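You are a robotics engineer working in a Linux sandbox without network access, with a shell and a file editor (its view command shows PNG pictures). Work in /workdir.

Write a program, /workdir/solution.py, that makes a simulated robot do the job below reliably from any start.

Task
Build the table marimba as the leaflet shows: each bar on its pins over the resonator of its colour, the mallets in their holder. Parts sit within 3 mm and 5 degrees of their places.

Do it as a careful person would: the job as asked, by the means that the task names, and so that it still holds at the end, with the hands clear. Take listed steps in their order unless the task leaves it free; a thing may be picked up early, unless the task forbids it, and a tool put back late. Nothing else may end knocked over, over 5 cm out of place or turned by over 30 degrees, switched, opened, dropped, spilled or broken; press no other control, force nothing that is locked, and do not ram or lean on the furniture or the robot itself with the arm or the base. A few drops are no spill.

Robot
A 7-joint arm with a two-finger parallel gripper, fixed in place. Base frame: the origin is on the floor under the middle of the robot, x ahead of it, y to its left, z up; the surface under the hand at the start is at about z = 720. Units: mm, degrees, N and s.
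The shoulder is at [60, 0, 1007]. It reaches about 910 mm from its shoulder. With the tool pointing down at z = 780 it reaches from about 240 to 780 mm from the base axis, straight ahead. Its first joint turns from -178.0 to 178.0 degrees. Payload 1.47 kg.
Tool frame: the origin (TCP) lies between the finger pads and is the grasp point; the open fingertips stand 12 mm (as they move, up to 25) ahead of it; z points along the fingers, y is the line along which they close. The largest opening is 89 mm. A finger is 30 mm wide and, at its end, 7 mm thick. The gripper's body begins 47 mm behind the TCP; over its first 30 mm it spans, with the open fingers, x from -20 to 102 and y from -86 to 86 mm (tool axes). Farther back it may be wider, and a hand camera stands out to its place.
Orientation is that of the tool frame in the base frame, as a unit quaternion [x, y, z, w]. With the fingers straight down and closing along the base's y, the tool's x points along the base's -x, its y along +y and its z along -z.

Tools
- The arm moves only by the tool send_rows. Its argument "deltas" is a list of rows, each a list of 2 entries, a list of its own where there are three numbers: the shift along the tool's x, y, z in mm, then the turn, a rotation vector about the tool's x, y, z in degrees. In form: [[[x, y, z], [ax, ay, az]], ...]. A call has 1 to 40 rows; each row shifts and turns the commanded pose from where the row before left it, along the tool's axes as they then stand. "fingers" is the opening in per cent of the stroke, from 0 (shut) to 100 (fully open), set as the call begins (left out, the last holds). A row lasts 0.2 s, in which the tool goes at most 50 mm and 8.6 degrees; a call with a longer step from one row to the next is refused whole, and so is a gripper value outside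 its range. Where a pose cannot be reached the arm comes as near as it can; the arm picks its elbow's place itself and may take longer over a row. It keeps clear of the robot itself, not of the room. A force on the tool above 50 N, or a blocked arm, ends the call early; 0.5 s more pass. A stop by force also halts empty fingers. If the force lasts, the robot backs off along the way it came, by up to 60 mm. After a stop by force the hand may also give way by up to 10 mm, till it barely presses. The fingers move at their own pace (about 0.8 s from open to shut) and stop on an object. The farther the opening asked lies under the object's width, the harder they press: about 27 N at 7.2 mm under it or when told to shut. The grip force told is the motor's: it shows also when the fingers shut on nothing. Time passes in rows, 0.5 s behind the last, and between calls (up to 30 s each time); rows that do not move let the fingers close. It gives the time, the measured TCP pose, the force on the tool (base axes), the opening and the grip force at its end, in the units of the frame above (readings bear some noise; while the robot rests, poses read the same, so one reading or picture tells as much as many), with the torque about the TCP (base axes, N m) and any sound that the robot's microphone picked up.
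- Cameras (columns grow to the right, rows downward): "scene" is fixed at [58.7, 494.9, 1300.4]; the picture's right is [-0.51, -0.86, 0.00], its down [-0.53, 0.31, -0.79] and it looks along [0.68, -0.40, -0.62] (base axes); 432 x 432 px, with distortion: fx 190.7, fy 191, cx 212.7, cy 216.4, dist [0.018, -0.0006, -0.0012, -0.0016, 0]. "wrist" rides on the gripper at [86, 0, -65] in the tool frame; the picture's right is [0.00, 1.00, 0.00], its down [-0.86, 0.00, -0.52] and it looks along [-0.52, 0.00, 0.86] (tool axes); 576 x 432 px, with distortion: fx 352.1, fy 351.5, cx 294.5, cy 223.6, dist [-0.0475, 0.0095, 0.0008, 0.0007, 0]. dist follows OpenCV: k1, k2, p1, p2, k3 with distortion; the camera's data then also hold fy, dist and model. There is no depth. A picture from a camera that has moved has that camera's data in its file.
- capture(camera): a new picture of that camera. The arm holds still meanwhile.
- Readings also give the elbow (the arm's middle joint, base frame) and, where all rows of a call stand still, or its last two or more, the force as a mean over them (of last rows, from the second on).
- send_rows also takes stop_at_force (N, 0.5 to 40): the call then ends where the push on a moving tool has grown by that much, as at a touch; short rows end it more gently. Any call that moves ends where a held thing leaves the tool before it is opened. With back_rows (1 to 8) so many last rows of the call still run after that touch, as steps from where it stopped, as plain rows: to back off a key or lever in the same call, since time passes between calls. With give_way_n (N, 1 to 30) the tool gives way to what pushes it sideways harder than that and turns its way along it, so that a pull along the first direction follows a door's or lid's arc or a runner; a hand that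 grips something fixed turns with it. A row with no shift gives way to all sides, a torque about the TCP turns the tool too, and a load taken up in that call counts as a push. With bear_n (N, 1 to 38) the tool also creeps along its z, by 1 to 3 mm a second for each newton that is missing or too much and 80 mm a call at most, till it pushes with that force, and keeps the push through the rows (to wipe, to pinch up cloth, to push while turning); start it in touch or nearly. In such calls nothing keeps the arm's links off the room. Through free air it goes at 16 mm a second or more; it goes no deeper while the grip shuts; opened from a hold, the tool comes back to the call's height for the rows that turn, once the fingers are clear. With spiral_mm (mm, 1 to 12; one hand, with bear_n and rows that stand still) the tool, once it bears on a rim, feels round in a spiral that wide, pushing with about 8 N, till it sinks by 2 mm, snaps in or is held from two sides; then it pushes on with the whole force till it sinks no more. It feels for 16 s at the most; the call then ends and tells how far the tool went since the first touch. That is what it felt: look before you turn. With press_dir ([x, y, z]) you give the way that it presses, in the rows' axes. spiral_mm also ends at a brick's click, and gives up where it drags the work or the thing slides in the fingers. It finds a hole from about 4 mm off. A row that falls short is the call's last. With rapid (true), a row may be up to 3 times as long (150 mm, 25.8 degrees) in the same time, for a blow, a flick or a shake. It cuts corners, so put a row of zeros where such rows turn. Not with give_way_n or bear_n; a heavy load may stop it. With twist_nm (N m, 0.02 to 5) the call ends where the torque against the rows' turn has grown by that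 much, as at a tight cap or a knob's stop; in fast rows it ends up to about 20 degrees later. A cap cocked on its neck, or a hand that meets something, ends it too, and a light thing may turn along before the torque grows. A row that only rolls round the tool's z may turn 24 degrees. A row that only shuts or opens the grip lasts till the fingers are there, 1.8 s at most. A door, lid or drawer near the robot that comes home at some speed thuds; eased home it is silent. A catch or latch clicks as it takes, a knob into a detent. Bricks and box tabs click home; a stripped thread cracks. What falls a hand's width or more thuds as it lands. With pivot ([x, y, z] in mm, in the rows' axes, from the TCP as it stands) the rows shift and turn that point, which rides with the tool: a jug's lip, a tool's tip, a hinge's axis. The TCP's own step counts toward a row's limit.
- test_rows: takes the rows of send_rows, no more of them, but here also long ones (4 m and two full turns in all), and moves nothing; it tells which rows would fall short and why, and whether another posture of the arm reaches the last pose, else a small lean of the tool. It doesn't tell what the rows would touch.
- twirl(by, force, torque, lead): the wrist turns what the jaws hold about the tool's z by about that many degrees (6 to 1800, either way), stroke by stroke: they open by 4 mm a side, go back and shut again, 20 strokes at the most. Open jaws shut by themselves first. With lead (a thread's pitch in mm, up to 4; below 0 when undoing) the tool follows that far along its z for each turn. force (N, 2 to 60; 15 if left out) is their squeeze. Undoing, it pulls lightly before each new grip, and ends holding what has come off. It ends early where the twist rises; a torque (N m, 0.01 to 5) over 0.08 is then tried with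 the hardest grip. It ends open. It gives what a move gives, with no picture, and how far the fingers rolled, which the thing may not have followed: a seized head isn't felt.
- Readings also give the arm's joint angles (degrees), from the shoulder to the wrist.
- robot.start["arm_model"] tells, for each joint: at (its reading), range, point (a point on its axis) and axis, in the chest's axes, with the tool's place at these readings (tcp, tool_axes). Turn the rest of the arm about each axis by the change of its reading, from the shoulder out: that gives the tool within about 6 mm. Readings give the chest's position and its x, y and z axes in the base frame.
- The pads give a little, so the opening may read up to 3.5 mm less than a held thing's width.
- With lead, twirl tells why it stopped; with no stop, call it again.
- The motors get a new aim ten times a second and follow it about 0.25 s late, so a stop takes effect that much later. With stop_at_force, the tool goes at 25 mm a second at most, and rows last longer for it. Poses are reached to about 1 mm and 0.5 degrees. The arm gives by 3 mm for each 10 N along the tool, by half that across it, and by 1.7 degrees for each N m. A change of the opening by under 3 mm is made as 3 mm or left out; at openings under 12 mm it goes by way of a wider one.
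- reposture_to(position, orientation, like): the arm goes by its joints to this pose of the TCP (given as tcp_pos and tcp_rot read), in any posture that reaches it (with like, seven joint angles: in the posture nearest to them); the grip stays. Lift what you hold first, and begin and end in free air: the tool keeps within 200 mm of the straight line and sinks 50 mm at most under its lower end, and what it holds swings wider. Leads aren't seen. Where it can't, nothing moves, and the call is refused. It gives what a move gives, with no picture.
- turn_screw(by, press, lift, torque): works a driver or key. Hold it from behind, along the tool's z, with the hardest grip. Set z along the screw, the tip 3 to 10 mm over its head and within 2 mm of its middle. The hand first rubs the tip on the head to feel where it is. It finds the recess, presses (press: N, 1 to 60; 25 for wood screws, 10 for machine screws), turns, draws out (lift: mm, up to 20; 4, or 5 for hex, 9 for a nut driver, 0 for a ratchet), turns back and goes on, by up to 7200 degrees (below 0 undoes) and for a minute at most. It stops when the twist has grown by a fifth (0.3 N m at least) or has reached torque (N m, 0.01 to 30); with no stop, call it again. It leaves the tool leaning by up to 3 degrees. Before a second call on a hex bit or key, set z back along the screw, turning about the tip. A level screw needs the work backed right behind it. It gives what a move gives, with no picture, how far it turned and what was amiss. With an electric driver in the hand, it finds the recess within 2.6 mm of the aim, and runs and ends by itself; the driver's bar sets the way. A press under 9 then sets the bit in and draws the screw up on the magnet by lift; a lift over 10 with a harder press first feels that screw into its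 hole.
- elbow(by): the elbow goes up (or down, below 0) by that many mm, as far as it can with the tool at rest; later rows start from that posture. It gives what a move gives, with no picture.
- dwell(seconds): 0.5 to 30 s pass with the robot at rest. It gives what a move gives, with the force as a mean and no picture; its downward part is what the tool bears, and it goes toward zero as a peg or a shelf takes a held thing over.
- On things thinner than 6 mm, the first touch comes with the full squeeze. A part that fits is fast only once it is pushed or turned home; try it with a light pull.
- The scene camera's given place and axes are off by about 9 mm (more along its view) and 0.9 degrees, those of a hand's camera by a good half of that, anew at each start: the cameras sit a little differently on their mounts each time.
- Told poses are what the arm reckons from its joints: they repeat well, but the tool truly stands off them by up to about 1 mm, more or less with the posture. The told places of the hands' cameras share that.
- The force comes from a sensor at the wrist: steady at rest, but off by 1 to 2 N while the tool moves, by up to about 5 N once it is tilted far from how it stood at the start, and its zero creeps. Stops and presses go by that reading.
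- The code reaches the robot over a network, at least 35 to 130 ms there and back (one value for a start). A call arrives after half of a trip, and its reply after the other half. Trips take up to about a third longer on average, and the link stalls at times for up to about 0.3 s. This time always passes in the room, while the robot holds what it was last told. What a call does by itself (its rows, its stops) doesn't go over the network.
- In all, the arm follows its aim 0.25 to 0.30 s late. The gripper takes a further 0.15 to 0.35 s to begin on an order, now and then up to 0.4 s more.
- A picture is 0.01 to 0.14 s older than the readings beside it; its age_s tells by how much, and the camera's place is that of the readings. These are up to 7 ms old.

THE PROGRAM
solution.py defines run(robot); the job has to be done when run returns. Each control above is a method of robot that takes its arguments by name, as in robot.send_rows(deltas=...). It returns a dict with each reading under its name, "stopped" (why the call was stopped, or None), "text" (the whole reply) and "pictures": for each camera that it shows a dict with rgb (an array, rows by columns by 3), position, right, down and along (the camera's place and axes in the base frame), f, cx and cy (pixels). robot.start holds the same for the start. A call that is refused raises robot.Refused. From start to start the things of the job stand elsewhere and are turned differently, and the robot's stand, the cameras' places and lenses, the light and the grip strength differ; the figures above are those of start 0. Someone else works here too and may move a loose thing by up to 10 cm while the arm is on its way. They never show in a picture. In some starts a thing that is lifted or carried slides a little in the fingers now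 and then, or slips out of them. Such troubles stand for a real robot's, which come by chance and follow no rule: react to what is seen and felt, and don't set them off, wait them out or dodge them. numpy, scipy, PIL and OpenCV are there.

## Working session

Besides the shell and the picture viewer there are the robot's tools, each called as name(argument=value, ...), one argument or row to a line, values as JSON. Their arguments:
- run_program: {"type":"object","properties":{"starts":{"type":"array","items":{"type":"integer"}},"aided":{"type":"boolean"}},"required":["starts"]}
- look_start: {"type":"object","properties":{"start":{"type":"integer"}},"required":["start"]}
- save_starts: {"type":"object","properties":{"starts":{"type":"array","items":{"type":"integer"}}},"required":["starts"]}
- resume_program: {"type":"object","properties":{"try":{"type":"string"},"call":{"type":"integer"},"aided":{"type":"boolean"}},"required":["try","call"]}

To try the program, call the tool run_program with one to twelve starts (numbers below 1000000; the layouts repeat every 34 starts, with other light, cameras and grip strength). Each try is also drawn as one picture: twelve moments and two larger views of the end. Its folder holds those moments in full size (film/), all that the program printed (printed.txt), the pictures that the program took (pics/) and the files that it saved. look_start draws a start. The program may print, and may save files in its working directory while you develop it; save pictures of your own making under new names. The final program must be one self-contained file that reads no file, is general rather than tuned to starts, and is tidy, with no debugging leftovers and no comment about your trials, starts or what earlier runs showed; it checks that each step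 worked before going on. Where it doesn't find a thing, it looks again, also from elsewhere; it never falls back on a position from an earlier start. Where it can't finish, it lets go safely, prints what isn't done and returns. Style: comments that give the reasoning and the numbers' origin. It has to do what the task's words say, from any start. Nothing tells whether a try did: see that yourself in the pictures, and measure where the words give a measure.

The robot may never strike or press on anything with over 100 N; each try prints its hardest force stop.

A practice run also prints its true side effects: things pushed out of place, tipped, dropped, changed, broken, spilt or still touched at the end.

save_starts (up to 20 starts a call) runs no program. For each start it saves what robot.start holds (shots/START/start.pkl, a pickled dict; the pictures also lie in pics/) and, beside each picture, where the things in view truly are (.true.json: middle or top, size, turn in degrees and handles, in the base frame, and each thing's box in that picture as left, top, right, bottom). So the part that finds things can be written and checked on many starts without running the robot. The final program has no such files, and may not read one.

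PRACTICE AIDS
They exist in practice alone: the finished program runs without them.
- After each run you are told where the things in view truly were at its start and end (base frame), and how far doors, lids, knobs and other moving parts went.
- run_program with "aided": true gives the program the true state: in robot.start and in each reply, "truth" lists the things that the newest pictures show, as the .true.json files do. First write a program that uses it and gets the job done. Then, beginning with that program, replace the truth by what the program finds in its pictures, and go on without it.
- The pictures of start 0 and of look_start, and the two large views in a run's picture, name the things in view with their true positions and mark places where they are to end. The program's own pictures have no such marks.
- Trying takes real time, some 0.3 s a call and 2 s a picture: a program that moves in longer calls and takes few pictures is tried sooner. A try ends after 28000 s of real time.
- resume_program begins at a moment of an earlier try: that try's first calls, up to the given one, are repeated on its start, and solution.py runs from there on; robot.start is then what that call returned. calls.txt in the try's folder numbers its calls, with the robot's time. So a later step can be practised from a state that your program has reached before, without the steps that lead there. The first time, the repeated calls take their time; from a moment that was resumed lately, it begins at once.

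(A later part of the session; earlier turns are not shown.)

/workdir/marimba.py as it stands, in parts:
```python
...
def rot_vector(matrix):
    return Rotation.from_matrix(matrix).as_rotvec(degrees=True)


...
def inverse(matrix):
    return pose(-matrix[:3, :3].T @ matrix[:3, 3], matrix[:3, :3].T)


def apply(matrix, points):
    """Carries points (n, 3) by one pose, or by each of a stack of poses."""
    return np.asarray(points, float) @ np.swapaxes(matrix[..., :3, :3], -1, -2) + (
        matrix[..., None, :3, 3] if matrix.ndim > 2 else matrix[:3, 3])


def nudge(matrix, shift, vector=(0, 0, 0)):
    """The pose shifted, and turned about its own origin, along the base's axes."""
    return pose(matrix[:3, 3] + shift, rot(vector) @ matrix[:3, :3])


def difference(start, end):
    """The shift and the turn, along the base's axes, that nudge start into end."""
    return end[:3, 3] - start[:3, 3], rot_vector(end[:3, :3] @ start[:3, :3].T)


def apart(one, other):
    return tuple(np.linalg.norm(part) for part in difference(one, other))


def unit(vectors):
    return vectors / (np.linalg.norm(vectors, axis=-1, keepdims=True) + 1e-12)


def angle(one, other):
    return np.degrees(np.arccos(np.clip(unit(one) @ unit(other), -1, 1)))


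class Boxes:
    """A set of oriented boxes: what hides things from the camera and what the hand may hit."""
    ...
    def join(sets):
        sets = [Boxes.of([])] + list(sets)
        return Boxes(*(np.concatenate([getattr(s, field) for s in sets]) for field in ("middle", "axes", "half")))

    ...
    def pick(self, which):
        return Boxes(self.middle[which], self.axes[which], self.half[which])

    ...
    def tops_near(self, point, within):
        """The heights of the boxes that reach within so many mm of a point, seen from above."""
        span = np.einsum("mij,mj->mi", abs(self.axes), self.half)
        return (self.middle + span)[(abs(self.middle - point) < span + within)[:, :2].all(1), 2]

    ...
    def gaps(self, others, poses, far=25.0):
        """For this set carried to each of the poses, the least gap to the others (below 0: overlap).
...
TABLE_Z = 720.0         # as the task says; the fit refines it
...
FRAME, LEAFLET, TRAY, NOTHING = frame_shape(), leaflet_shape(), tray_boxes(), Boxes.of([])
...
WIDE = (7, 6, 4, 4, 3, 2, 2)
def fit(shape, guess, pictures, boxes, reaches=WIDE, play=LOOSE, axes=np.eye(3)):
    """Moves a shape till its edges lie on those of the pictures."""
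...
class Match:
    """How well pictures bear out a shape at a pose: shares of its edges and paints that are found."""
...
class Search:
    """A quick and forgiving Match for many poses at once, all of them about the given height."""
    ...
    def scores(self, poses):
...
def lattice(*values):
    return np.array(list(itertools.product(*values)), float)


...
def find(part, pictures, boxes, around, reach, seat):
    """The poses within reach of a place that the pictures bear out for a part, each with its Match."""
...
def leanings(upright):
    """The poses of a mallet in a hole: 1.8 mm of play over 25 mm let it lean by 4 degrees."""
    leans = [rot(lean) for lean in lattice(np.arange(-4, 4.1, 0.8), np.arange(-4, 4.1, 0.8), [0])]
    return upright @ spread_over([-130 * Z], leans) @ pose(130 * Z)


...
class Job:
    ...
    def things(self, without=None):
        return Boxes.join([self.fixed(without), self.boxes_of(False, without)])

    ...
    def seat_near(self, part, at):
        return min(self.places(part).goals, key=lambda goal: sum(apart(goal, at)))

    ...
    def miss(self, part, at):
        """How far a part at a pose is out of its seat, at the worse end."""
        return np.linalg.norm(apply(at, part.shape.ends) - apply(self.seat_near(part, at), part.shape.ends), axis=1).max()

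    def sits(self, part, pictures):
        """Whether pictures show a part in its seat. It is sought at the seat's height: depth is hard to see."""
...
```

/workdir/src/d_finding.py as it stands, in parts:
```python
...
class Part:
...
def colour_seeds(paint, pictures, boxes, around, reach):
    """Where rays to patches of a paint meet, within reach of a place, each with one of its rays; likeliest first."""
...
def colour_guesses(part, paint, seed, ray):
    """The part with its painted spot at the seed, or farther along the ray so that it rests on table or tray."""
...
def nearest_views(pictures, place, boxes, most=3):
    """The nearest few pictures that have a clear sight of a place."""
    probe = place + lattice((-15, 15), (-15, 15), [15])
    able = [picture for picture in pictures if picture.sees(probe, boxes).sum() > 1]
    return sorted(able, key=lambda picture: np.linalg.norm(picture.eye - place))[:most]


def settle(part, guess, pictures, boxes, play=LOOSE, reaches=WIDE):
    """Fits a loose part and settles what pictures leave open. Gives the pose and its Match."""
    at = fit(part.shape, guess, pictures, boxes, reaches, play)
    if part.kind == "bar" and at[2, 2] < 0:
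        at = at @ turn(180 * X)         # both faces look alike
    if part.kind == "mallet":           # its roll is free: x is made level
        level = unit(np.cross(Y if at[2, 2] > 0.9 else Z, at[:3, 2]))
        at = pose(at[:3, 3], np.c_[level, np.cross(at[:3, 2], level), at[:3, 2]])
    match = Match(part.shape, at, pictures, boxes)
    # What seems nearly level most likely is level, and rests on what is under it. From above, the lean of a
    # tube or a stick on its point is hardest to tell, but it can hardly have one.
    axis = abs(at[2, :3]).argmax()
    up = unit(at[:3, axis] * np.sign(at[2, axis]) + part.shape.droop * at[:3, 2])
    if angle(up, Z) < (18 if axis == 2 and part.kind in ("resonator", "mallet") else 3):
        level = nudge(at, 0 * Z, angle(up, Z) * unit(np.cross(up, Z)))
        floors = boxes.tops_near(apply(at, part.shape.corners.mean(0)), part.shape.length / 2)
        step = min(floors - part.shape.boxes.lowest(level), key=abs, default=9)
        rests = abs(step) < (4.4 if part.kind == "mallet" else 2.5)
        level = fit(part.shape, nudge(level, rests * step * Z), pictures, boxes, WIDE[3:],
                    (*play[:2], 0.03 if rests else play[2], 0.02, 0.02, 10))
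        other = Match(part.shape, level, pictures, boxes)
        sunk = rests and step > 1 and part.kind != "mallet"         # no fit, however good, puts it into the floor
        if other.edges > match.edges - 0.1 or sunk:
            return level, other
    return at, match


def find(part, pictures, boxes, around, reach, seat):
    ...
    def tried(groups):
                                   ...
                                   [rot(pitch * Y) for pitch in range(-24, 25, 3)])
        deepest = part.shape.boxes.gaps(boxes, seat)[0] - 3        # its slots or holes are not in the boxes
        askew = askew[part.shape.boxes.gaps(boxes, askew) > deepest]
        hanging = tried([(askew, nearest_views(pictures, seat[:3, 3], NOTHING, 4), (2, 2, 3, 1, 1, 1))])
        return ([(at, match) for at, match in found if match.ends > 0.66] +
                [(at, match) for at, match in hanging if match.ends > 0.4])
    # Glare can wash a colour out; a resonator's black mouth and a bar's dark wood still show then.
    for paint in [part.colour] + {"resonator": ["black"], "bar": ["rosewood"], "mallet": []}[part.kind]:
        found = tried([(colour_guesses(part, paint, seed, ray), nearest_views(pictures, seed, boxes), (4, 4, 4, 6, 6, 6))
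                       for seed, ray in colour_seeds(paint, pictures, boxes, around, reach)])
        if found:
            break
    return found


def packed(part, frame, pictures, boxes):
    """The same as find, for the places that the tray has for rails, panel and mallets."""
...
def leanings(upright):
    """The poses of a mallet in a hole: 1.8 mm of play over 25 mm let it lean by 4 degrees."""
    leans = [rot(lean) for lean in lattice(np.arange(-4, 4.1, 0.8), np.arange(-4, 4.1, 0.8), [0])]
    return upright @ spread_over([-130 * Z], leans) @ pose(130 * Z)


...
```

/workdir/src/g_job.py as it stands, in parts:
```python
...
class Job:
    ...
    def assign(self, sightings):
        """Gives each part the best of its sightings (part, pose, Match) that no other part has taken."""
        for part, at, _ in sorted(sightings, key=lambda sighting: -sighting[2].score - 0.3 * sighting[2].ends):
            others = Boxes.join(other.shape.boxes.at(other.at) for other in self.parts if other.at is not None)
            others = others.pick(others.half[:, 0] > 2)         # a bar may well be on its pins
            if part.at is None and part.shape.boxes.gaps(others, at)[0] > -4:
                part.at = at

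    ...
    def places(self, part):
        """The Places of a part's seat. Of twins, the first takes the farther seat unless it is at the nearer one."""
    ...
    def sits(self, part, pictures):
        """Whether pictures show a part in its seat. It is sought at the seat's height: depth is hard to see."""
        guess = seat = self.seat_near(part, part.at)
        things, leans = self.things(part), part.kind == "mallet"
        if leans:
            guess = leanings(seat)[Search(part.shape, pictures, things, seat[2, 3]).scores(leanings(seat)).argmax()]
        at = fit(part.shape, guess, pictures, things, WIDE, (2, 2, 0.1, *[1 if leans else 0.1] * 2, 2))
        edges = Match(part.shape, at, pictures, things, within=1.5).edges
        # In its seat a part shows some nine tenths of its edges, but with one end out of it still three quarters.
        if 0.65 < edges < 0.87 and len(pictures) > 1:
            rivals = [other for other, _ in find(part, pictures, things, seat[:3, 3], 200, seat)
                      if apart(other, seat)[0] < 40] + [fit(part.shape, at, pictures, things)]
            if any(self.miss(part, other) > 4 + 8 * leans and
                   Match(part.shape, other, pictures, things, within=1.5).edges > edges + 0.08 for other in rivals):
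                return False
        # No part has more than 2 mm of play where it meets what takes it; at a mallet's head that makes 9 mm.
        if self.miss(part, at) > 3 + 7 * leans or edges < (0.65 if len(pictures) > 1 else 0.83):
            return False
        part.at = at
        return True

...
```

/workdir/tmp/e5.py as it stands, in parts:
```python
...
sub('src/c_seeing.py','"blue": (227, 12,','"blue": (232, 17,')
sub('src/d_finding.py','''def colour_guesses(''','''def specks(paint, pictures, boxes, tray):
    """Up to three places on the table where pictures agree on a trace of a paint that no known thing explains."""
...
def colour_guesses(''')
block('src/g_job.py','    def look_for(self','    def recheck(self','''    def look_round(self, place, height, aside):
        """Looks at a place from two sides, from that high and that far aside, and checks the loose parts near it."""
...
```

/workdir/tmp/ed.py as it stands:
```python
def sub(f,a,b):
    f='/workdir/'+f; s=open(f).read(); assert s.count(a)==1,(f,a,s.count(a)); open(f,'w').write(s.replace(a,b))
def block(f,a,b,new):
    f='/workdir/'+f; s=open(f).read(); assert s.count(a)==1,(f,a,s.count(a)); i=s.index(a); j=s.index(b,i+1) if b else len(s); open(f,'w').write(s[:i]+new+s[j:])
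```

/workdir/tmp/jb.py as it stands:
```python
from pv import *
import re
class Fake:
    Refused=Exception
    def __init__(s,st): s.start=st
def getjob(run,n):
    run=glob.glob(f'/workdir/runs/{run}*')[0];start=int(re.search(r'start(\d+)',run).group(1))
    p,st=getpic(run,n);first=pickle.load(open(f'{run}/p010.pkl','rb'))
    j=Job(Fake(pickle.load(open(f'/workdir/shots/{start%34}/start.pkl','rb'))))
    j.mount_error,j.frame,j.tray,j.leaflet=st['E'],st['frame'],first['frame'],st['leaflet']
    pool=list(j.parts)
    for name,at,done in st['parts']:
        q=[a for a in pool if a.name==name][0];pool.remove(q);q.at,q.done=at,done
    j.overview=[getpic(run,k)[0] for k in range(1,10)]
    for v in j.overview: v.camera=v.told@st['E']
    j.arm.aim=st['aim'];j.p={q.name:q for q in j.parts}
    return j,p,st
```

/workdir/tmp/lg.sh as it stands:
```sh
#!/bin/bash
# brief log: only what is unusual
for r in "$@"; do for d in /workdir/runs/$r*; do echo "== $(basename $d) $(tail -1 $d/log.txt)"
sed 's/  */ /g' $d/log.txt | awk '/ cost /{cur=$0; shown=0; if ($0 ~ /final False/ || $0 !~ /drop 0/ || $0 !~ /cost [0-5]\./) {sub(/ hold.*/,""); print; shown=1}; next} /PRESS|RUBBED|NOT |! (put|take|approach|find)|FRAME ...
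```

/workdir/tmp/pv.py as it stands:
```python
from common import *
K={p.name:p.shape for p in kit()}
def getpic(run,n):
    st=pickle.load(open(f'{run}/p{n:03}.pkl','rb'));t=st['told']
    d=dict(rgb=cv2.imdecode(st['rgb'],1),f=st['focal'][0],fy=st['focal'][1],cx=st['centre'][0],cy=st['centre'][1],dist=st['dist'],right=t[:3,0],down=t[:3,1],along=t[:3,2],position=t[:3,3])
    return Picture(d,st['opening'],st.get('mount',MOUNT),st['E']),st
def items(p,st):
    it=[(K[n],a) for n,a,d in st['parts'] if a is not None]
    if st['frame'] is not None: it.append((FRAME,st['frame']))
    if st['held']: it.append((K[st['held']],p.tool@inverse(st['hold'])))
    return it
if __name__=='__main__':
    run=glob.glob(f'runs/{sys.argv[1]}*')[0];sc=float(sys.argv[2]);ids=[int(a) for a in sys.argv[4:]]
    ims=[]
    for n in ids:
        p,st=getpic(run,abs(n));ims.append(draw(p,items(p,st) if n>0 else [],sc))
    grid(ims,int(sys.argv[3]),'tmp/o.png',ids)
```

View /workdir/tmp/o.png

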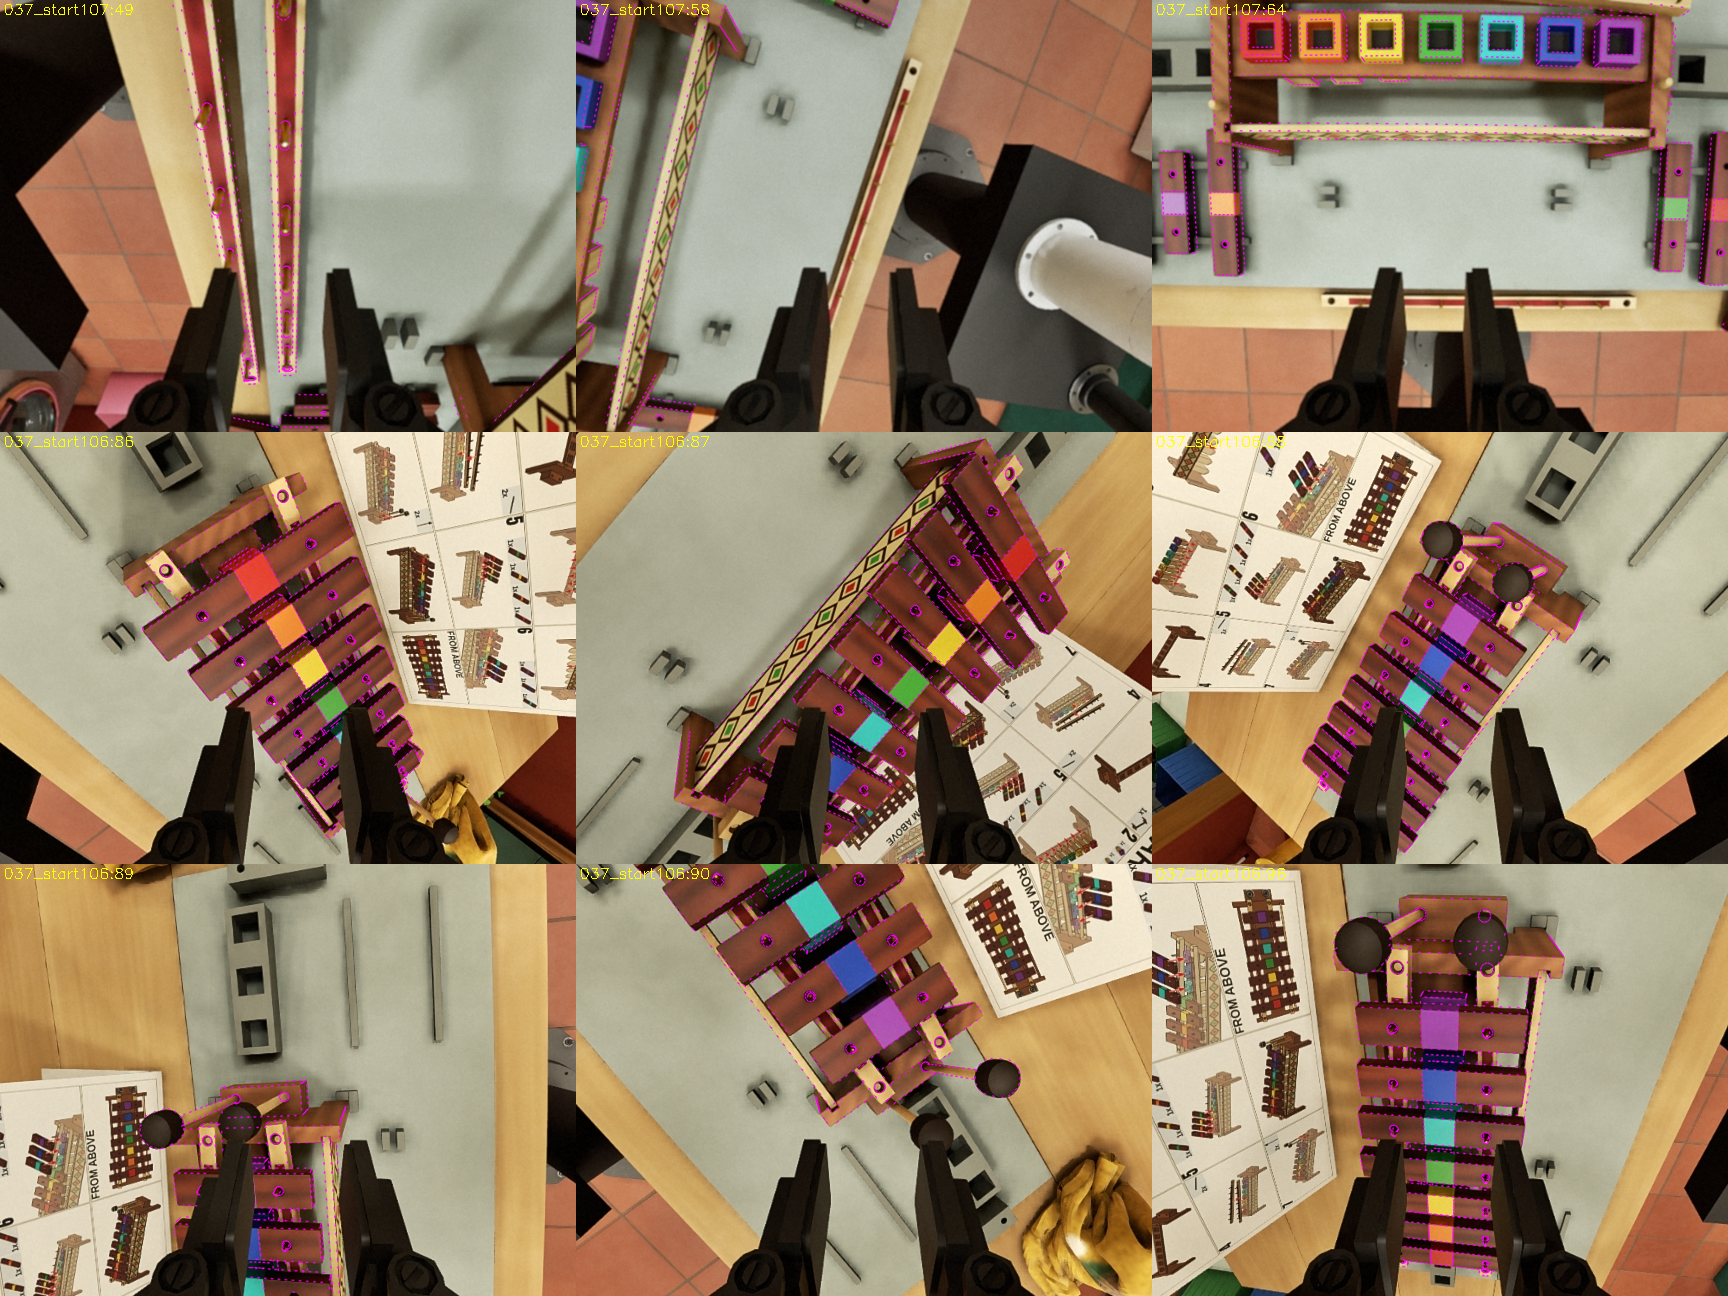

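```bash
cd /workdir && export OMP_NUM_THREADS=1 OPENBLAS_NUM_THREADS=1; cat tmp/t43.py; grep -h "RAIL" runs/*_start5/log.txt runs/*_start39/log.txt | cut -c1-150; cd tmp; cat > t50.py <<'E'
from jb import *
j,p,st=getjob('037_start107',54)
part=[q for q in j.parts if q.kind=='rail' and not q.done and q.at is not None and q.at[2,3]<740][0]
print(apply(inverse(j.tray),part.at[:3,3]),rot_vector(part.at[:3,:3]),j.tray[:3,3])
j,p,st=getjob('037_start106',88)
pics=[getpic('/workdir/runs/037_start106',k)[0] for k in (86,87,88)]
for part in j.parts[-2:]:
    seat=j.seat_near(part,part.at);things=j.things(part)
    sc=Search(part.shape,pics,things,seat[2,3]).scores(leanings(seat))
    guess=leanings(seat)[sc.argmax()]
    at=fit(part.shape,guess,pics,things,WIDE,(2,2,0.1,1,1,2));m=Match(part.shape,at,pics,things,within=1.5)
    print(np.concatenate(difference(seat,guess)).round(1),np.concatenate(difference(seat,at)).round(1),m.edges,m.count,j.miss(part,at))
    rivals=[other for other,_ in find(part,pics,things,seat[:3,3],200,seat) if apart(other,seat)[0]<40]+[fit(part.shape,at,pics,things)]
    for o in rivals:
        m=Match(part.shape,o,pics,things,within=1.5);print('   ',np.concatenate(difference(seat,o)).round(1),m.edges,m.count,j.miss(part,o))
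    print(j.sits(part,pics))
E
python t50.py
```

```text
from jb import *
def why(j,part,fams):
    P=j.planner(part)
    for width,holds,cost in fams:
        tools=part.at@holds; ok=tilts(tools)<STEEPEST
        paths,c,op=P.takings(part.at,width,holds)
        f=np.isfinite(c)
        P0=Planner(j.arm,P.fixed,NOTHING,NOTHING,[]);c0=P0.takings(part.at,width,holds)[1]
        k=np.argsort(c)[:min(f.sum(),150)]
        s=np.array([P.strain(paths[i][[0,3,5]]) for i in k])
        s0=np.array([P.strain(paths[i][[0]]) for i in k])
        print('  w',width,'n',len(holds),'upright',ok.sum(),'free of fixed',np.isfinite(c0).sum(),'free',f.sum(),'reach',np.isfinite(s).sum(),'grip only',np.isfinite(s0).sum(),'best',(c[k]+s).min() if len(k) else None)
if __name__=='__main__':
  for run,n,name in (('026_start45',103,'yellow bar'),('026_start61',34,'red resonator'),('026_start57',38,'purple resonator')):
    for k in range(n,n-12,-1):
        j,p,st=getjob(run,k);part=j.p[name]
        if part.at is not None: break
    else:
        part.seen=None;pics=[getpic('/workdir/runs/'+run,k)[0] for k in ({'026_start45':(98,99,103,104),'026_start61':(32,33),'026_start57':(36,37)}[run])]
        j.locate(pics,None)
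    print(run,k,name,(inverse(j.tray)@part.at).round(2))
    g,sp=grips(part);why(j,part,g+sp)
[416] RAIL [363.  59. 736.] cost 3.2 w14/28 tilt 10/10 drop 0 final True hold [ 4.66  0.   26.41]
[430] RAIL [330.  18. 727.] cost 4.8 w14/28 tilt 0/0 drop 0 final True hold [-7.    0.   28.72]
[457] RAIL [363.  61. 736.] cost 3.3 w14/28 tilt 10/10 drop 0 final True hold [-4.66  0.   26.41]
[481] RAIL [330.  18. 727.] cost 4.7 w14/28 tilt 0/0 drop 0 final True hold [-7.    0.   28.72]
[-243.93  -46.64    5.58] [ -0.     0.   -89.88] [574.62  65.98 720.49]
[ 5.4 -1.8 -0.1  0.8  2.4  0. ] [ 4.8 -0.6 -0.1 -0.1  2.5  0.1] 0.8913043478260869 42 4.815318365494289
    [ 4.4 -0.8  0.8  0.2  2.   0.8] 0.9130434782608695 42 4.5105131483270675
True
[ 3.   8.8 -0.3 -3.9  1.3 -0. ] [ 1.6  8.2 -0.3 -4.2  0.7  0.2] 0.4523809523809524 38 8.354368466015302
    [  1.5   9.   -2.9 -11.4   3.8   1.7] 0.38461538461538464 61 9.589094051666544
Falsegrep: runs/*_start5/log.txt: No such file or directory
```

```bash
cd /workdir/tmp && export OMP_NUM_THREADS=1 OPENBLAS_NUM_THREADS=1 && cat > e1.py <<'E'
from ed import *
sub('src/d_finding.py','0.03 if rests else play[2]','0.001 if rests else play[2]')
sub('src/g_job.py','''        guess = seat = self.seat_near(part, part.at)
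        things, leans = self.things(part), part.kind == "mallet"
        if leans:
            guess = leanings(seat)[Search(part.shape, pictures, things, seat[2, 3]).scores(leanings(seat)).argmax()]
        at = fit(part.shape, guess, pictures, things, WIDE, (2, 2, 0.1, *[1 if leans else 0.1] * 2, 2))
        edges = Match(part.shape, at, pictures, things, within=1.5).edges
''','''        seat, things, leans = self.seat_near(part, part.at), self.things(part), part.kind == "mallet"
        fits = [fit(part.shape, guess, pictures, things, WIDE, (2, 2, 0.1, *[1 if leans else 0.1] * 2, 2))
                for guess in (leanings(seat) if leans else [seat])]
        edges, at = max(((Match(part.shape, at, pictures, things, within=1.5).edges, at) for at in fits),
                        key=lambda pair: pair[0])
''')
sub('src/d_finding.py','''lattice(np.arange(-4, 4.1, 0.8), np.arange(-4, 4.1, 0.8), [0])]''','''lattice(np.linspace(-3, 3, 4), np.linspace(-3, 3, 4), [0])]''')
sub('src/d_finding.py','''        found = tried([(colour_guesses(part, paint, seed, ray), nearest_views(pictures, seed, boxes), (4, 4, 4, 6, 6, 6))
                       for seed, ray in colour_seeds(paint, pictures, boxes, around, reach)])
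        if found:
            break
    return found
''','''        found = tried([(colour_guesses(part, paint, seed, ray), nearest_views(pictures, seed, boxes), (4, 4, 4, 6, 6, 6))
                       for seed, ray in colour_seeds(paint, pictures, boxes, around, reach)])
        if found:
            break
    if part.kind == "mallet":       # in its holder, its head is seen against the dark bars
        found += tried([(leanings(seat), nearest_views(pictures, seat[:3, 3], boxes), (1, 1, 0, 0.5, 0.5, 0))])
    return found
''')
sub('src/g_job.py','''            others = Boxes.join(other.shape.boxes.at(other.at) for other in self.parts if other.at is not None)
            others = others.pick(others.half[:, 0] > 2)         # a bar may well be on its pins
''','''            # The leaflet's drawings are no parts.
            others = Boxes.join([other.shape.boxes.at(other.at) for other in self.parts if other.at is not None] +
                                ([] if self.leaflet is None else [LEAFLET.boxes.at(self.leaflet)]))
            others = others.pick(others.half[:, 0] > 2)         # a bar may well be on its pins
''')
E
python e1.py && cd .. && ./mk.sh && cd tmp && cat > t50.py <<'E'
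from jb import *
import time
j,p,st=getjob('037_start107',54)
part=[q for q in j.parts if q.kind=='rail' and not q.done and q.at is not None and q.at[2,3]<740][0]
for ns in ((50,51),(58,59),range(60,68),range(1,10)):
    pics=[getpic('/workdir/runs/037_start107',k)[0] for k in ns]
    if 1 in ns: pics=j.overview
    old=part.at;part.at=None
    for at,m in find(part,pics,j.things(),old[:3,3],250,j.places(part).goals[0]):
        print(ns,apply(inverse(j.tray),at[:3,3]).round(1),rot_vector(at[:3,:3]).round(1),round(m.edges,2),round(m.ends,2))
    part.at=old
j,p,st=getjob('037_start106',88)
pics=[getpic('/workdir/runs/037_start106',k)[0] for k in (86,87,88)]
for part in j.parts[-2:]:
    t=time.time();print(j.sits(part,pics),np.concatenate(difference(j.seat_near(part,part.at),part.at)).round(1),time.time()-t)
part.at=None;part.done=False
for ns in ((89,90),range(91,99),(102,103)):
    pics=[getpic('/workdir/runs/037_start106',k)[0] for k in ns];seat=j.places(part).goals[0]
    for at,m in find(part,pics,j.things(),seat[:3,3],750,seat):
        print(ns,(at[:3,3]-seat[:3,3]).round(1),rot_vector(at[:3,:3]).round(1),round(m.edges,2),round(m.score,2),m.count,part.shape.boxes.gaps(LEAFLET.boxes.at(j.leaflet),at))
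E
python t50.py
```

```text
(50, 51) [-209.1   -3.    16.7] [  0.   -0.  -89.8] 0.72 0.76
range(60, 68) [-244.6  -46.7    5.1] [  0.    0.  -89.8] 0.85 0.8
range(60, 68) [ 40.6  -0.7 137.3] [ 0.  -0.  86.7] 0.87 0.83
range(60, 68) [ 41.5  -0.7 136.3] [-2.  -2.8 87. ] 0.89 0.79
range(1, 10) [-209.5   -4.6   16.7] [  0.    0.  -89.8] 0.79 0.73
range(1, 10) [-245.1  -46.3    5.1] [ -3.    3.4 -89.9] 0.87 0.75
True [ 4.6 -0.5 -0.  -0.1  2.3 -0. ] 0.6448338031768799
True [-1.7 -3.4 -0.   0.8 -0.3 -0. ] 0.24656176567077637
(89, 90) [-1.8 -3.4  1.3] [ 1.3 -0.4  0. ] 0.93 1.26 68 [25.]
range(91, 99) [ 214.3   55.5 -155.6] [ 81.4 -97.6 -60.3] 0.73 0.93 26 [-51.26]
range(91, 99) [-1.8 -3.6  0.7] [ 0.   0.  -3.4] 0.9 1.23 63 [25.]
(102, 103) [249.7  39.1 -78.2] [ 80.  -20.6 -23.8] 0.77 0.99 31 [-59.7]
(102, 103) [253.8  44.8 -80.8] [82.7 29.9 31.8] 0.73 0.95 88 [-17.57]
```

```bash
cd /workdir/tmp && export OMP_NUM_THREADS=1 OPENBLAS_NUM_THREADS=1 && cat > e1.py <<'E'
from ed import *
block('src/d_finding.py','''    # What seems nearly level most likely is level''','''        level = fit(part.shape, nudge(level''','''    # What seems nearly level most likely is level, and rests on what is under it. From above, the lean of a
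    # tube or a stick on its point is hardest to tell, but it can hardly have one; next comes a rail's roll.
    axis = abs(at[2, :3]).argmax()
    up = unit(at[:3, axis] * np.sign(at[2, axis]) + part.shape.droop * at[:3, 2])
    if angle(up, Z) < (18 if axis == 2 and part.kind in ("resonator", "mallet") else 8 if part.kind == "rail" else 3):
        level = nudge(at, 0 * Z, angle(up, Z) * unit(np.cross(up, Z)))
        floors = boxes.tops_near(apply(at, part.shape.corners.mean(0)), part.shape.length / 2)
        lowest = part.shape.boxes.lowest(level)
        step = min(floors - lowest, key=abs, default=9)
        rests = abs(step) < (4.4 if part.kind == "mallet" else 2.5) or lowest < TABLE_Z
''')
E
python e1.py && cd .. && ./mk.sh && cd tmp && python t50.py | head -7; cd ..; N=25 tmp/lg.sh 037_start104 037_start105 037_start108 037_start113 037_start102 037_start103 037_start109 037_start11[012]
```

```text
(50, 51) [-209.1   -3.    16.7] [  0.   -0.  -89.8] 0.72 0.76
range(60, 68) [ 40.6  -0.7 137.3] [ 0.  -0.  86.7] 0.87 0.83
range(1, 10) [-209.5   -4.6   16.7] [  0.    0.  -89.8] 0.79 0.73
range(1, 10) [-243.1  -46.1    8.2] [ -0.   -0.  -89.9] 0.69 0.78
True [ 4.6 -0.5 -0.  -0.1  2.3 -0. ] 0.6361262798309326
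True [-1.7 -3.4 -0.   0.8 -0.3 -0. ] 0.24403715133666992
(89, 90) [-1.8 -3.4  1.3] [ 1.3 -0.4  0. ] 0.93 1.26 68 [25.]
== 037_start104 [756] cpu 77 pictures 95
[239] RED RESONATOR [735. 291. 736.] cost 1.6 w26/40 tilt 4/12 drop 0 final False
[253] ! take the fingers did not close on the red resonator as they should
[274] RED RESONATOR [792. 295. 737.] cost 1.7 w26/40 tilt 12/12 drop 0 final False
[301] RED RESONATOR [434. 496. 737.] cost 7.1 w32/46 tilt 38/50 drop 0 final True
== 037_start105 [907] cpu 98 pictures 109
[118] TEAL RESONATOR [603. 235. 801.] cost 1.7 w32/46 tilt 0/0 drop 0 final True
[140] stop: stopped in row 4: the held thing left the tool; the commanded pose is now the measured one F [0.4, 0.2, 0.5] T [-
[140] ! put the fingers slipped onto a thinner piece of the teal resonator
[142] BLUE RESONATOR [ 540. -300. 793.] cost 1.5 w32/46 tilt 0/0 drop 0 final True
[149] located; missing ['teal resonator']
[172] PRESS () {'give_way_n': 2} [523.49 -75.72 875.4 ] F [0.2, -1.5, 1.7]
[175] PURPLE RESONATOR [628. 387. 785.] cost 1.5 w32/46 tilt 0/0 drop 0 final True
[183] located; missing ['teal resonator']
[206] RED RESONATOR [659. 273. 743.] cost 1.4 w26/40 tilt 2/2 drop 0 final False
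[215] located; missing ['teal resonator']
[237] located; missing ['teal resonator']
[237] RED RESONATOR [384. 536. 736.] cost 6.8 w32/46 tilt 38/50 drop 0 final True
[245] located; missing ['teal resonator']
[272] YELLOW RESONATOR [612. 546. 736.] cost 2.1 w26/40 tilt 3/3 drop 0 final False
[278] located; missing ['teal resonator']
[305] located; missing ['teal resonator']
[305] YELLOW RESONATOR [414. 535. 736.] cost 7.2 w32/46 tilt 47/40 drop 5 final True
[318] located; missing ['teal resonator']
[555] ORANGE BAR [393. 255. 741.] cost 2.7 w28/42 tilt 0/0 drop 0 final True
[571] stop: stopped in row 5: the held thing left the tool; the commanded pose is now the measured one F [0.7, 0.0, 0.6] T [0
[571] ! take the orange bar slipped out of the fingers
[571] YELLOW BAR [491. 465. 734.] cost 2.2 w28/42 tilt 4/10 drop 0 final True
[580] located; missing ['orange bar']
[602] GREEN BAR [ 393. -245. 741.] cost 2.3 w28/42 tilt 0/0 drop 0 final True
[609] located; missing ['orange bar']
== 037_start108 [856] cpu 99 pictures 106
[374] RAIL [264. -41. 737.] cost 3.6 w14/28 tilt 20/20 drop 0 final True
[379] swing 1 True None [-19. -22. 0. 137. 2. 71. -16.] [-18. -22. -1. 138. 2. 71. -16.]
[381] swing 0 True None [-28. -32. -0. 146. 9. 76. 16.] [-27. -32. -2. 146. 8. 76. 16.]
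[381] swing 0 False None [-39. -42. 0. 154. 16. 81. 47.] [-27. -32. -2. 146. 8. 76. 16.]
[381] swing 1 False None [-39. -42. 0. 154. 16. 81. 47.] [-27. -32. -2. 146. 8. 76. 16.]
[381] swing 2 False None [-39. -42. 0. 154. 16. 81. 47.] [-27. -32. -2. 146. 8. 76. 16.]
[385] swing 1 True None [-35. -26. -1. 122. 8. 81. 39.] [-34. -26. -1. 122. 8. 80. 40.]
[386] swing 0 True None [-36. -34. -1. 138. 12. 81. 43.] [-37. -34. -0. 138. 12. 81. 43.]
[386] swing 0 False None [-39. -42. 0. 154. 16. 81. 47.] [-37. -34. -0. 138. 12. 81. 43.]
[386] swing 1 False None [-39. -42. 0. 154. 16. 81. 47.] [-37. -34. -0. 138. 12. 81. 43.]
[386] swing 2 False None [-39. -42. 0. 154. 16. 81. 47.] [-37. -34. -0. 138. 12. 81. 43.]
[387] swing 1 True None [-38. -38. -0. 142. 14. 85. 46.] [-37. -39. -1. 142. 13. 85. 46.]
[388] swing 0 True None [-38. -41. -0. 144. 14. 88. 48.] [-38. -41. -1. 144. 14. 88. 48.]
[388] swing 0 False None [-39. -43. 0. 146. 15. 90. 49.] [-38. -41. -1. 144. 14. 88. 48.]
[388] swing 1 False None [-39. -43. 0. 146. 15. 90. 49.] [-38. -41. -1. 144. 14. 88. 48.]
[388] swing 2 False None [-39. -43. 0. 146. 15. 90. 49.] [-38. -41. -1. 144. 14. 88. 48.]
[392] swing 1 True None [-39. -26. 0. 118. 8. 85. 49.] [-38. -27. -1. 118. 7. 85. 49.]
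[393] swing 0 True None [-39. -35. -0. 132. 11. 87. 49.] [-37. -35. -1. 132. 11. 87. 50.]
[393] swing 0 False None [-39. -43. 0. 146. 15. 90. 49.] [-37. -35. -1. 132. 11. 87. 50.]
[393] swing 1 False None [-39. -43. 0. 146. 15. 90. 49.] [-37. -35. -1. 132. 11. 87. 50.]
[393] swing 2 False None [-39. -43. 0. 146. 15. 90. 49.] [-37. -35. -1. 132. 11. 87. 50.]
[559] TEAL BAR [373. 434. 736.] cost 2.7 w28/42 tilt 15/0 drop 0 final True
[577] ! take the fingers did not close on the teal bar as they should
[647] TEAL BAR [ 308. -427. 727.] cost 6.3 w28/42 tilt 0/0 drop 0 final True
[653] located; missing ['teal bar']
== 037_start113 [860] cpu 84 pictures 101
[16] swing 1 True None [ -22. -29. -1. 135. 24. 71. -114.] [ -24. -30. 0. 136. 25. 71. -115.]
[18] swing 0 True None [-25. -38. 0. 143. 25. 68. -89.] [-24. -38. -0. 143. 25. 68. -89.]
[18] swing 0 False None [-25. -46. 0. 150. 25. 66. -63.] [-24. -38. -0. 143. 25. 68. -89.]
[18] swing 1 False None [-25. -46. 0. 150. 25. 66. -63.] [-24. -38. -0. 143. 25. 68. -89.]
[18] swing 2 False None [-25. -46. 0. 150. 25. 66. -63.] [-24. -38. -0. 143. 25. 68. -89.]
[21] swing 1 True None [-25. -28. 0. 120. 13. 73. -69.] [-24. -28. -1. 120. 12. 72. -69.]
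[22] swing 0 True None [-25. -37. -0. 135. 19. 69. -66.] [-25. -37. -0. 135. 19. 69. -66.]
[22] swing 0 False None [-25. -46. 0. 150. 25. 66. -63.] [-25. -37. -0. 135. 19. 69. -66.]
[22] swing 1 False None [-25. -46. 0. 150. 25. 66. -63.] [-25. -37. -0. 135. 19. 69. -66.]
[22] swing 2 False None [-25. -46. 0. 150. 25. 66. -63.] [-25. -37. -0. 135. 19. 69. -66.]
[24] swing 1 True None [-25. -42. -0. 142. 22. 67. -65.] [-24. -42. -1. 142. 22. 67. -64.]
[24] swing 0 False None [-25. -44. -0. 146. 23. 66. -64.] [-24. -42. -1. 142. 22. 67. -64.]
[24] swing 1 False None [-25. -46. 0. 150. 25. 66. -63.] [-24. -42. -1. 142. 22. 67. -64.]
[24] swing 2 False None [-25. -46. 0. 150. 25. 66. -63.] [-24. -42. -1. 142. 22. 67. -64.]
[27] swing 1 True None [-26. -28. 1. 119. 13. 73. -64.] [-24. -28. -1. 120. 12. 73. -63.]
[28] swing 0 True None [-25. -37. -0. 135. 19. 69. -63.] [-25. -37. 0. 135. 19. 69. -63.]
[28] swing 0 False None [-25. -46. 0. 150. 25. 66. -63.] [-25. -37. 0. 135. 19. 69. -63.]
[28] swing 1 False None [-25. -46. 0. 150. 25. 66. -63.] [-25. -37. 0. 135. 19. 69. -63.]
[28] swing 2 False None [-25. -46. 0. 150. 25. 66. -63.] [-25. -37. 0. 135. 19. 69. -63.]
[29] swing 1 True None [-26. -42. 0. 138. 22. 71. -62.] [-26. -42. 1. 139. 22. 71. -62.]
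[29] swing 0 False None [-26. -44. 0. 140. 23. 72. -61.] [-26. -42. 1. 139. 22. 71. -62.]
[29] swing 1 False None [-26. -46. 0. 142. 24. 72. -61.] [-26. -42. 1. 139. 22. 71. -62.]
[29] swing 2 False None [-26. -46. 0. 142. 24. 72. -61.] [-26. -42. 1. 139. 22. 71. -62.]
[32] swing 1 True None [-26. -28. -0. 116. 12. 76. -61.] [-26. -28. -0. 116. 12. 76. -61.]
[34] swing 0 True None [-26. -37. -0. 129. 18. 74. -61.] [-27. -37. 1. 129. 19. 74. -62.]
== 037_start102 [790] cpu 98 pictures 106
[28] located; missing ['yellow resonator']
[28] ORANGE RESONATOR [ 642. -244. 826.] cost 1.8 w32/46 tilt 0/0 drop 0 final True
[64] located; missing ['yellow resonator']
[88] GREEN RESONATOR [ 681. -362. 810.] cost 2.2 w32/46 tilt 10/10 drop 0 final True
[94] located; missing ['yellow resonator']
[118] TEAL RESONATOR [683. 234. 802.] cost 1.7 w32/46 tilt 0/0 drop 0 final True
[125] located; missing ['yellow resonator']
[149] BLUE RESONATOR [ 715. -260. 794.] cost 1.7 w32/46 tilt 0/0 drop 0 final True
[156] located; missing ['yellow resonator']
[178] PURPLE RESONATOR [641. 367. 786.] cost 1.5 w32/46 tilt 0/0 drop 0 final True
[186] located; missing ['yellow resonator']
[210] RED RESONATOR [707. 270. 746.] cost 1.7 w26/40 tilt 8/8 drop 0 final False
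[217] located; missing ['yellow resonator']
[238] located; missing ['yellow resonator']
[238] RED RESONATOR [577. 497. 737.] cost 6.7 w32/46 tilt 38/50 drop 0 final True
[245] located; missing ['yellow resonator']
[530] GREEN BAR [ 494. -245. 742.] cost 2.0 w28/42 tilt 0/0 drop 0 final True
[550] FRAME 1 [0. 0. 0.] total [-0.38 0.26 0.01]
[733] MALLET [ 608. -186. 923.] cost 1.8 w24/38 tilt 6/0 drop 0 final True
[767] NOT SITTING mallet 1 edges 0.32 n 40 [-0.08 -0.1 0. 0. 0. -0. ]
== 037_start103 [740] cpu 74 pictures 89
[18] swing 1 True None [ -22. -29. -1. 136. 25. 70. -114.] [ -20. -29. -2. 135. 24. 70. -114.]
[20] swing 0 True None [-23. -38. -1. 142. 24. 68. -88.] [-24. -38. -0. 142. 25. 68. -89.]
[20] swing 0 False None [-25. -46. 0. 150. 25. 65. -62.] [-24. -38. -0. 142. 25. 68. -89.]
[20] swing 1 False None [-25. -46. 0. 150. 25. 65. -62.] [-24. -38. -0. 142. 25. 68. -89.]
[20] swing 2 False None [-25. -46. 0. 150. 25. 65. -62.] [-24. -38. -0. 142. 25. 68. -89.]
[24] swing 1 True None [-26. -28. 2. 120. 13. 73. -69.] [-26. -28. 1. 120. 13. 73. -70.]
[25] swing 0 True None [-26. -37. 1. 135. 19. 69. -66.] [-26. -37. 1. 135. 19. 69. -66.]
[25] swing 0 False None [-25. -46. 0. 150. 25. 65. -62.] [-26. -37. 1. 135. 19. 69. -66.]
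[25] swing 1 False None [-25. -46. 0. 150. 25. 65. -62.] [-26. -37. 1. 135. 19. 69. -66.]
[25] swing 2 False None [-25. -46. 0. 150. 25. 65. -62.] [-26. -37. 1. 135. 19. 69. -66.]
[26] swing 1 True None [-25. -42. 0. 142. 22. 67. -64.] [-25. -42. 0. 142. 22. 67. -64.]
[26] swing 0 False None [-25. -44. 0. 146. 23. 66. -63.] [-25. -42. 0. 142. 22. 67. -64.]
[26] swing 1 False None [-25. -46. 0. 150. 25. 65. -62.] [-25. -42. 0. 142. 22. 67. -64.]
[26] swing 2 False None [-25. -46. 0. 150. 25. 65. -62.] [-25. -42. 0. 142. 22. 67. -64.]
[30] swing 1 True None [-26. -28. 1. 120. 13. 73. -63.] [-25. -28. 0. 120. 12. 73. -62.]
[31] swing 0 True None [-25. -37. 0. 135. 19. 69. -62.] [-25. -37. 0. 134. 19. 69. -63.]
[31] swing 0 False None [-25. -46. 0. 150. 25. 65. -62.] [-25. -37. 0. 134. 19. 69. -63.]
[31] swing 1 False None [-25. -46. 0. 150. 25. 65. -62.] [-25. -37. 0. 134. 19. 69. -63.]
[31] swing 2 False None [-25. -46. 0. 150. 25. 65. -62.] [-25. -37. 0. 134. 19. 69. -63.]
[32] swing 1 True None [-25. -41. 0. 138. 21. 71. -62.] [-26. -41. 1. 138. 22. 71. -62.]
[32] swing 0 False None [-26. -44. 0. 140. 23. 71. -61.] [-26. -41. 1. 138. 22. 71. -62.]
[32] swing 1 False None [-26. -46. 0. 142. 24. 72. -60.] [-26. -41. 1. 138. 22. 71. -62.]
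[32] swing 2 False None [-26. -46. 0. 142. 24. 72. -60.] [-26. -41. 1. 138. 22. 71. -62.]
[36] swing 1 True None [-26. -28. 0. 116. 12. 76. -60.] [-26. -28. 0. 116. 12. 76. -61.]
[37] swing 0 True None [-26. -37. 0. 129. 18. 74. -60.] [-27. -37. 1. 129. 19. 74. -61.]
== 037_start109 [689] cpu 77 pictures 86
== 037_start110 [747] cpu 74 pictures 91
[181] BLUE RESONATOR [ 691. -337. 795.] cost 2.7 w32/46 tilt 10/10 drop 0 final True
[198] swing 1 True None [-16. 29. 0. 72. -0. 73. -9.] [-16. 30. 0. 72. -0. 73. -9.]
[201] swing 1 True None [-8. 19. 0. 87. 10. 76. 80.] [-6. 19. -2. 86. 11. 77. 79.]
[244] RED RESONATOR [698. 350. 746.] cost 22.8 w14/28 tilt 41/50 drop 0 final False
[265] swing 1 True None [ 28. 30. 18. 92. -62. 36. -14.] [ 28. 30. 18. 93. -63. 36. -14.]
[268] swing 1 True None [ 55. 31. 0. 90. -64. 36. 86.] [ 53. 31. 2. 90. -64. 36. 86.]
[278] RED RESONATOR [576. 546. 737.] cost 8.1 w32/46 tilt 38/50 drop 10 final True
[553] TEAL BAR [519. 498. 740.] cost 6.4 w28/42 tilt 43/30 drop 0 final True
[561] TEAL BAR [519. 500. 740.] cost 9.0 w28/42 tilt 52/40 drop 0 final True
[567] TEAL BAR [518. 500. 740.] cost 9.3 w28/42 tilt 52/40 drop 0 final True
[572] TEAL BAR [519. 500. 740.] cost 15.0 w28/42 tilt 52/40 drop 0 final True
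== 037_start111 [696] cpu 75 pictures 89
[236] RED RESONATOR [677. 242. 745.] cost 1.4 w26/40 tilt 2/2 drop 0 final False
[264] RED RESONATOR [523. 497. 736.] cost 7.0 w32/46 tilt 38/50 drop 0 final True
[494] GREEN BAR [ 441. -243. 741.] cost 2.1 w28/42 tilt 0/0 drop 0 final True
[515] FRAME 1 [0. 0. 0.] total [ 0.19 0.11 -0.07]
== 037_start112 [686] cpu 76 pictures 86
[147] TEAL RESONATOR [591. 206. 802.] cost 1.6 w32/46 tilt 0/0 drop 0 final True
[179] PRESS () {'give_way_n': 2} [575.97 -79. 878.4 ] F [0.2, 0.0, 4.5]
[242] RED RESONATOR [656. 273. 746.] cost 7.1 w32/46 tilt 28/60 drop 5 final True
[259] swing 1 True None [ 42. 43. -18. 60. -24. 100. 22.] [ 42. 43. -18. 60. -24. 100. 22.]
[262] swing 1 True None [ 34. 31. 0. 75. -49. 109. -57.] [ 35. 31. -1. 74. -49. 109. -58.]
```

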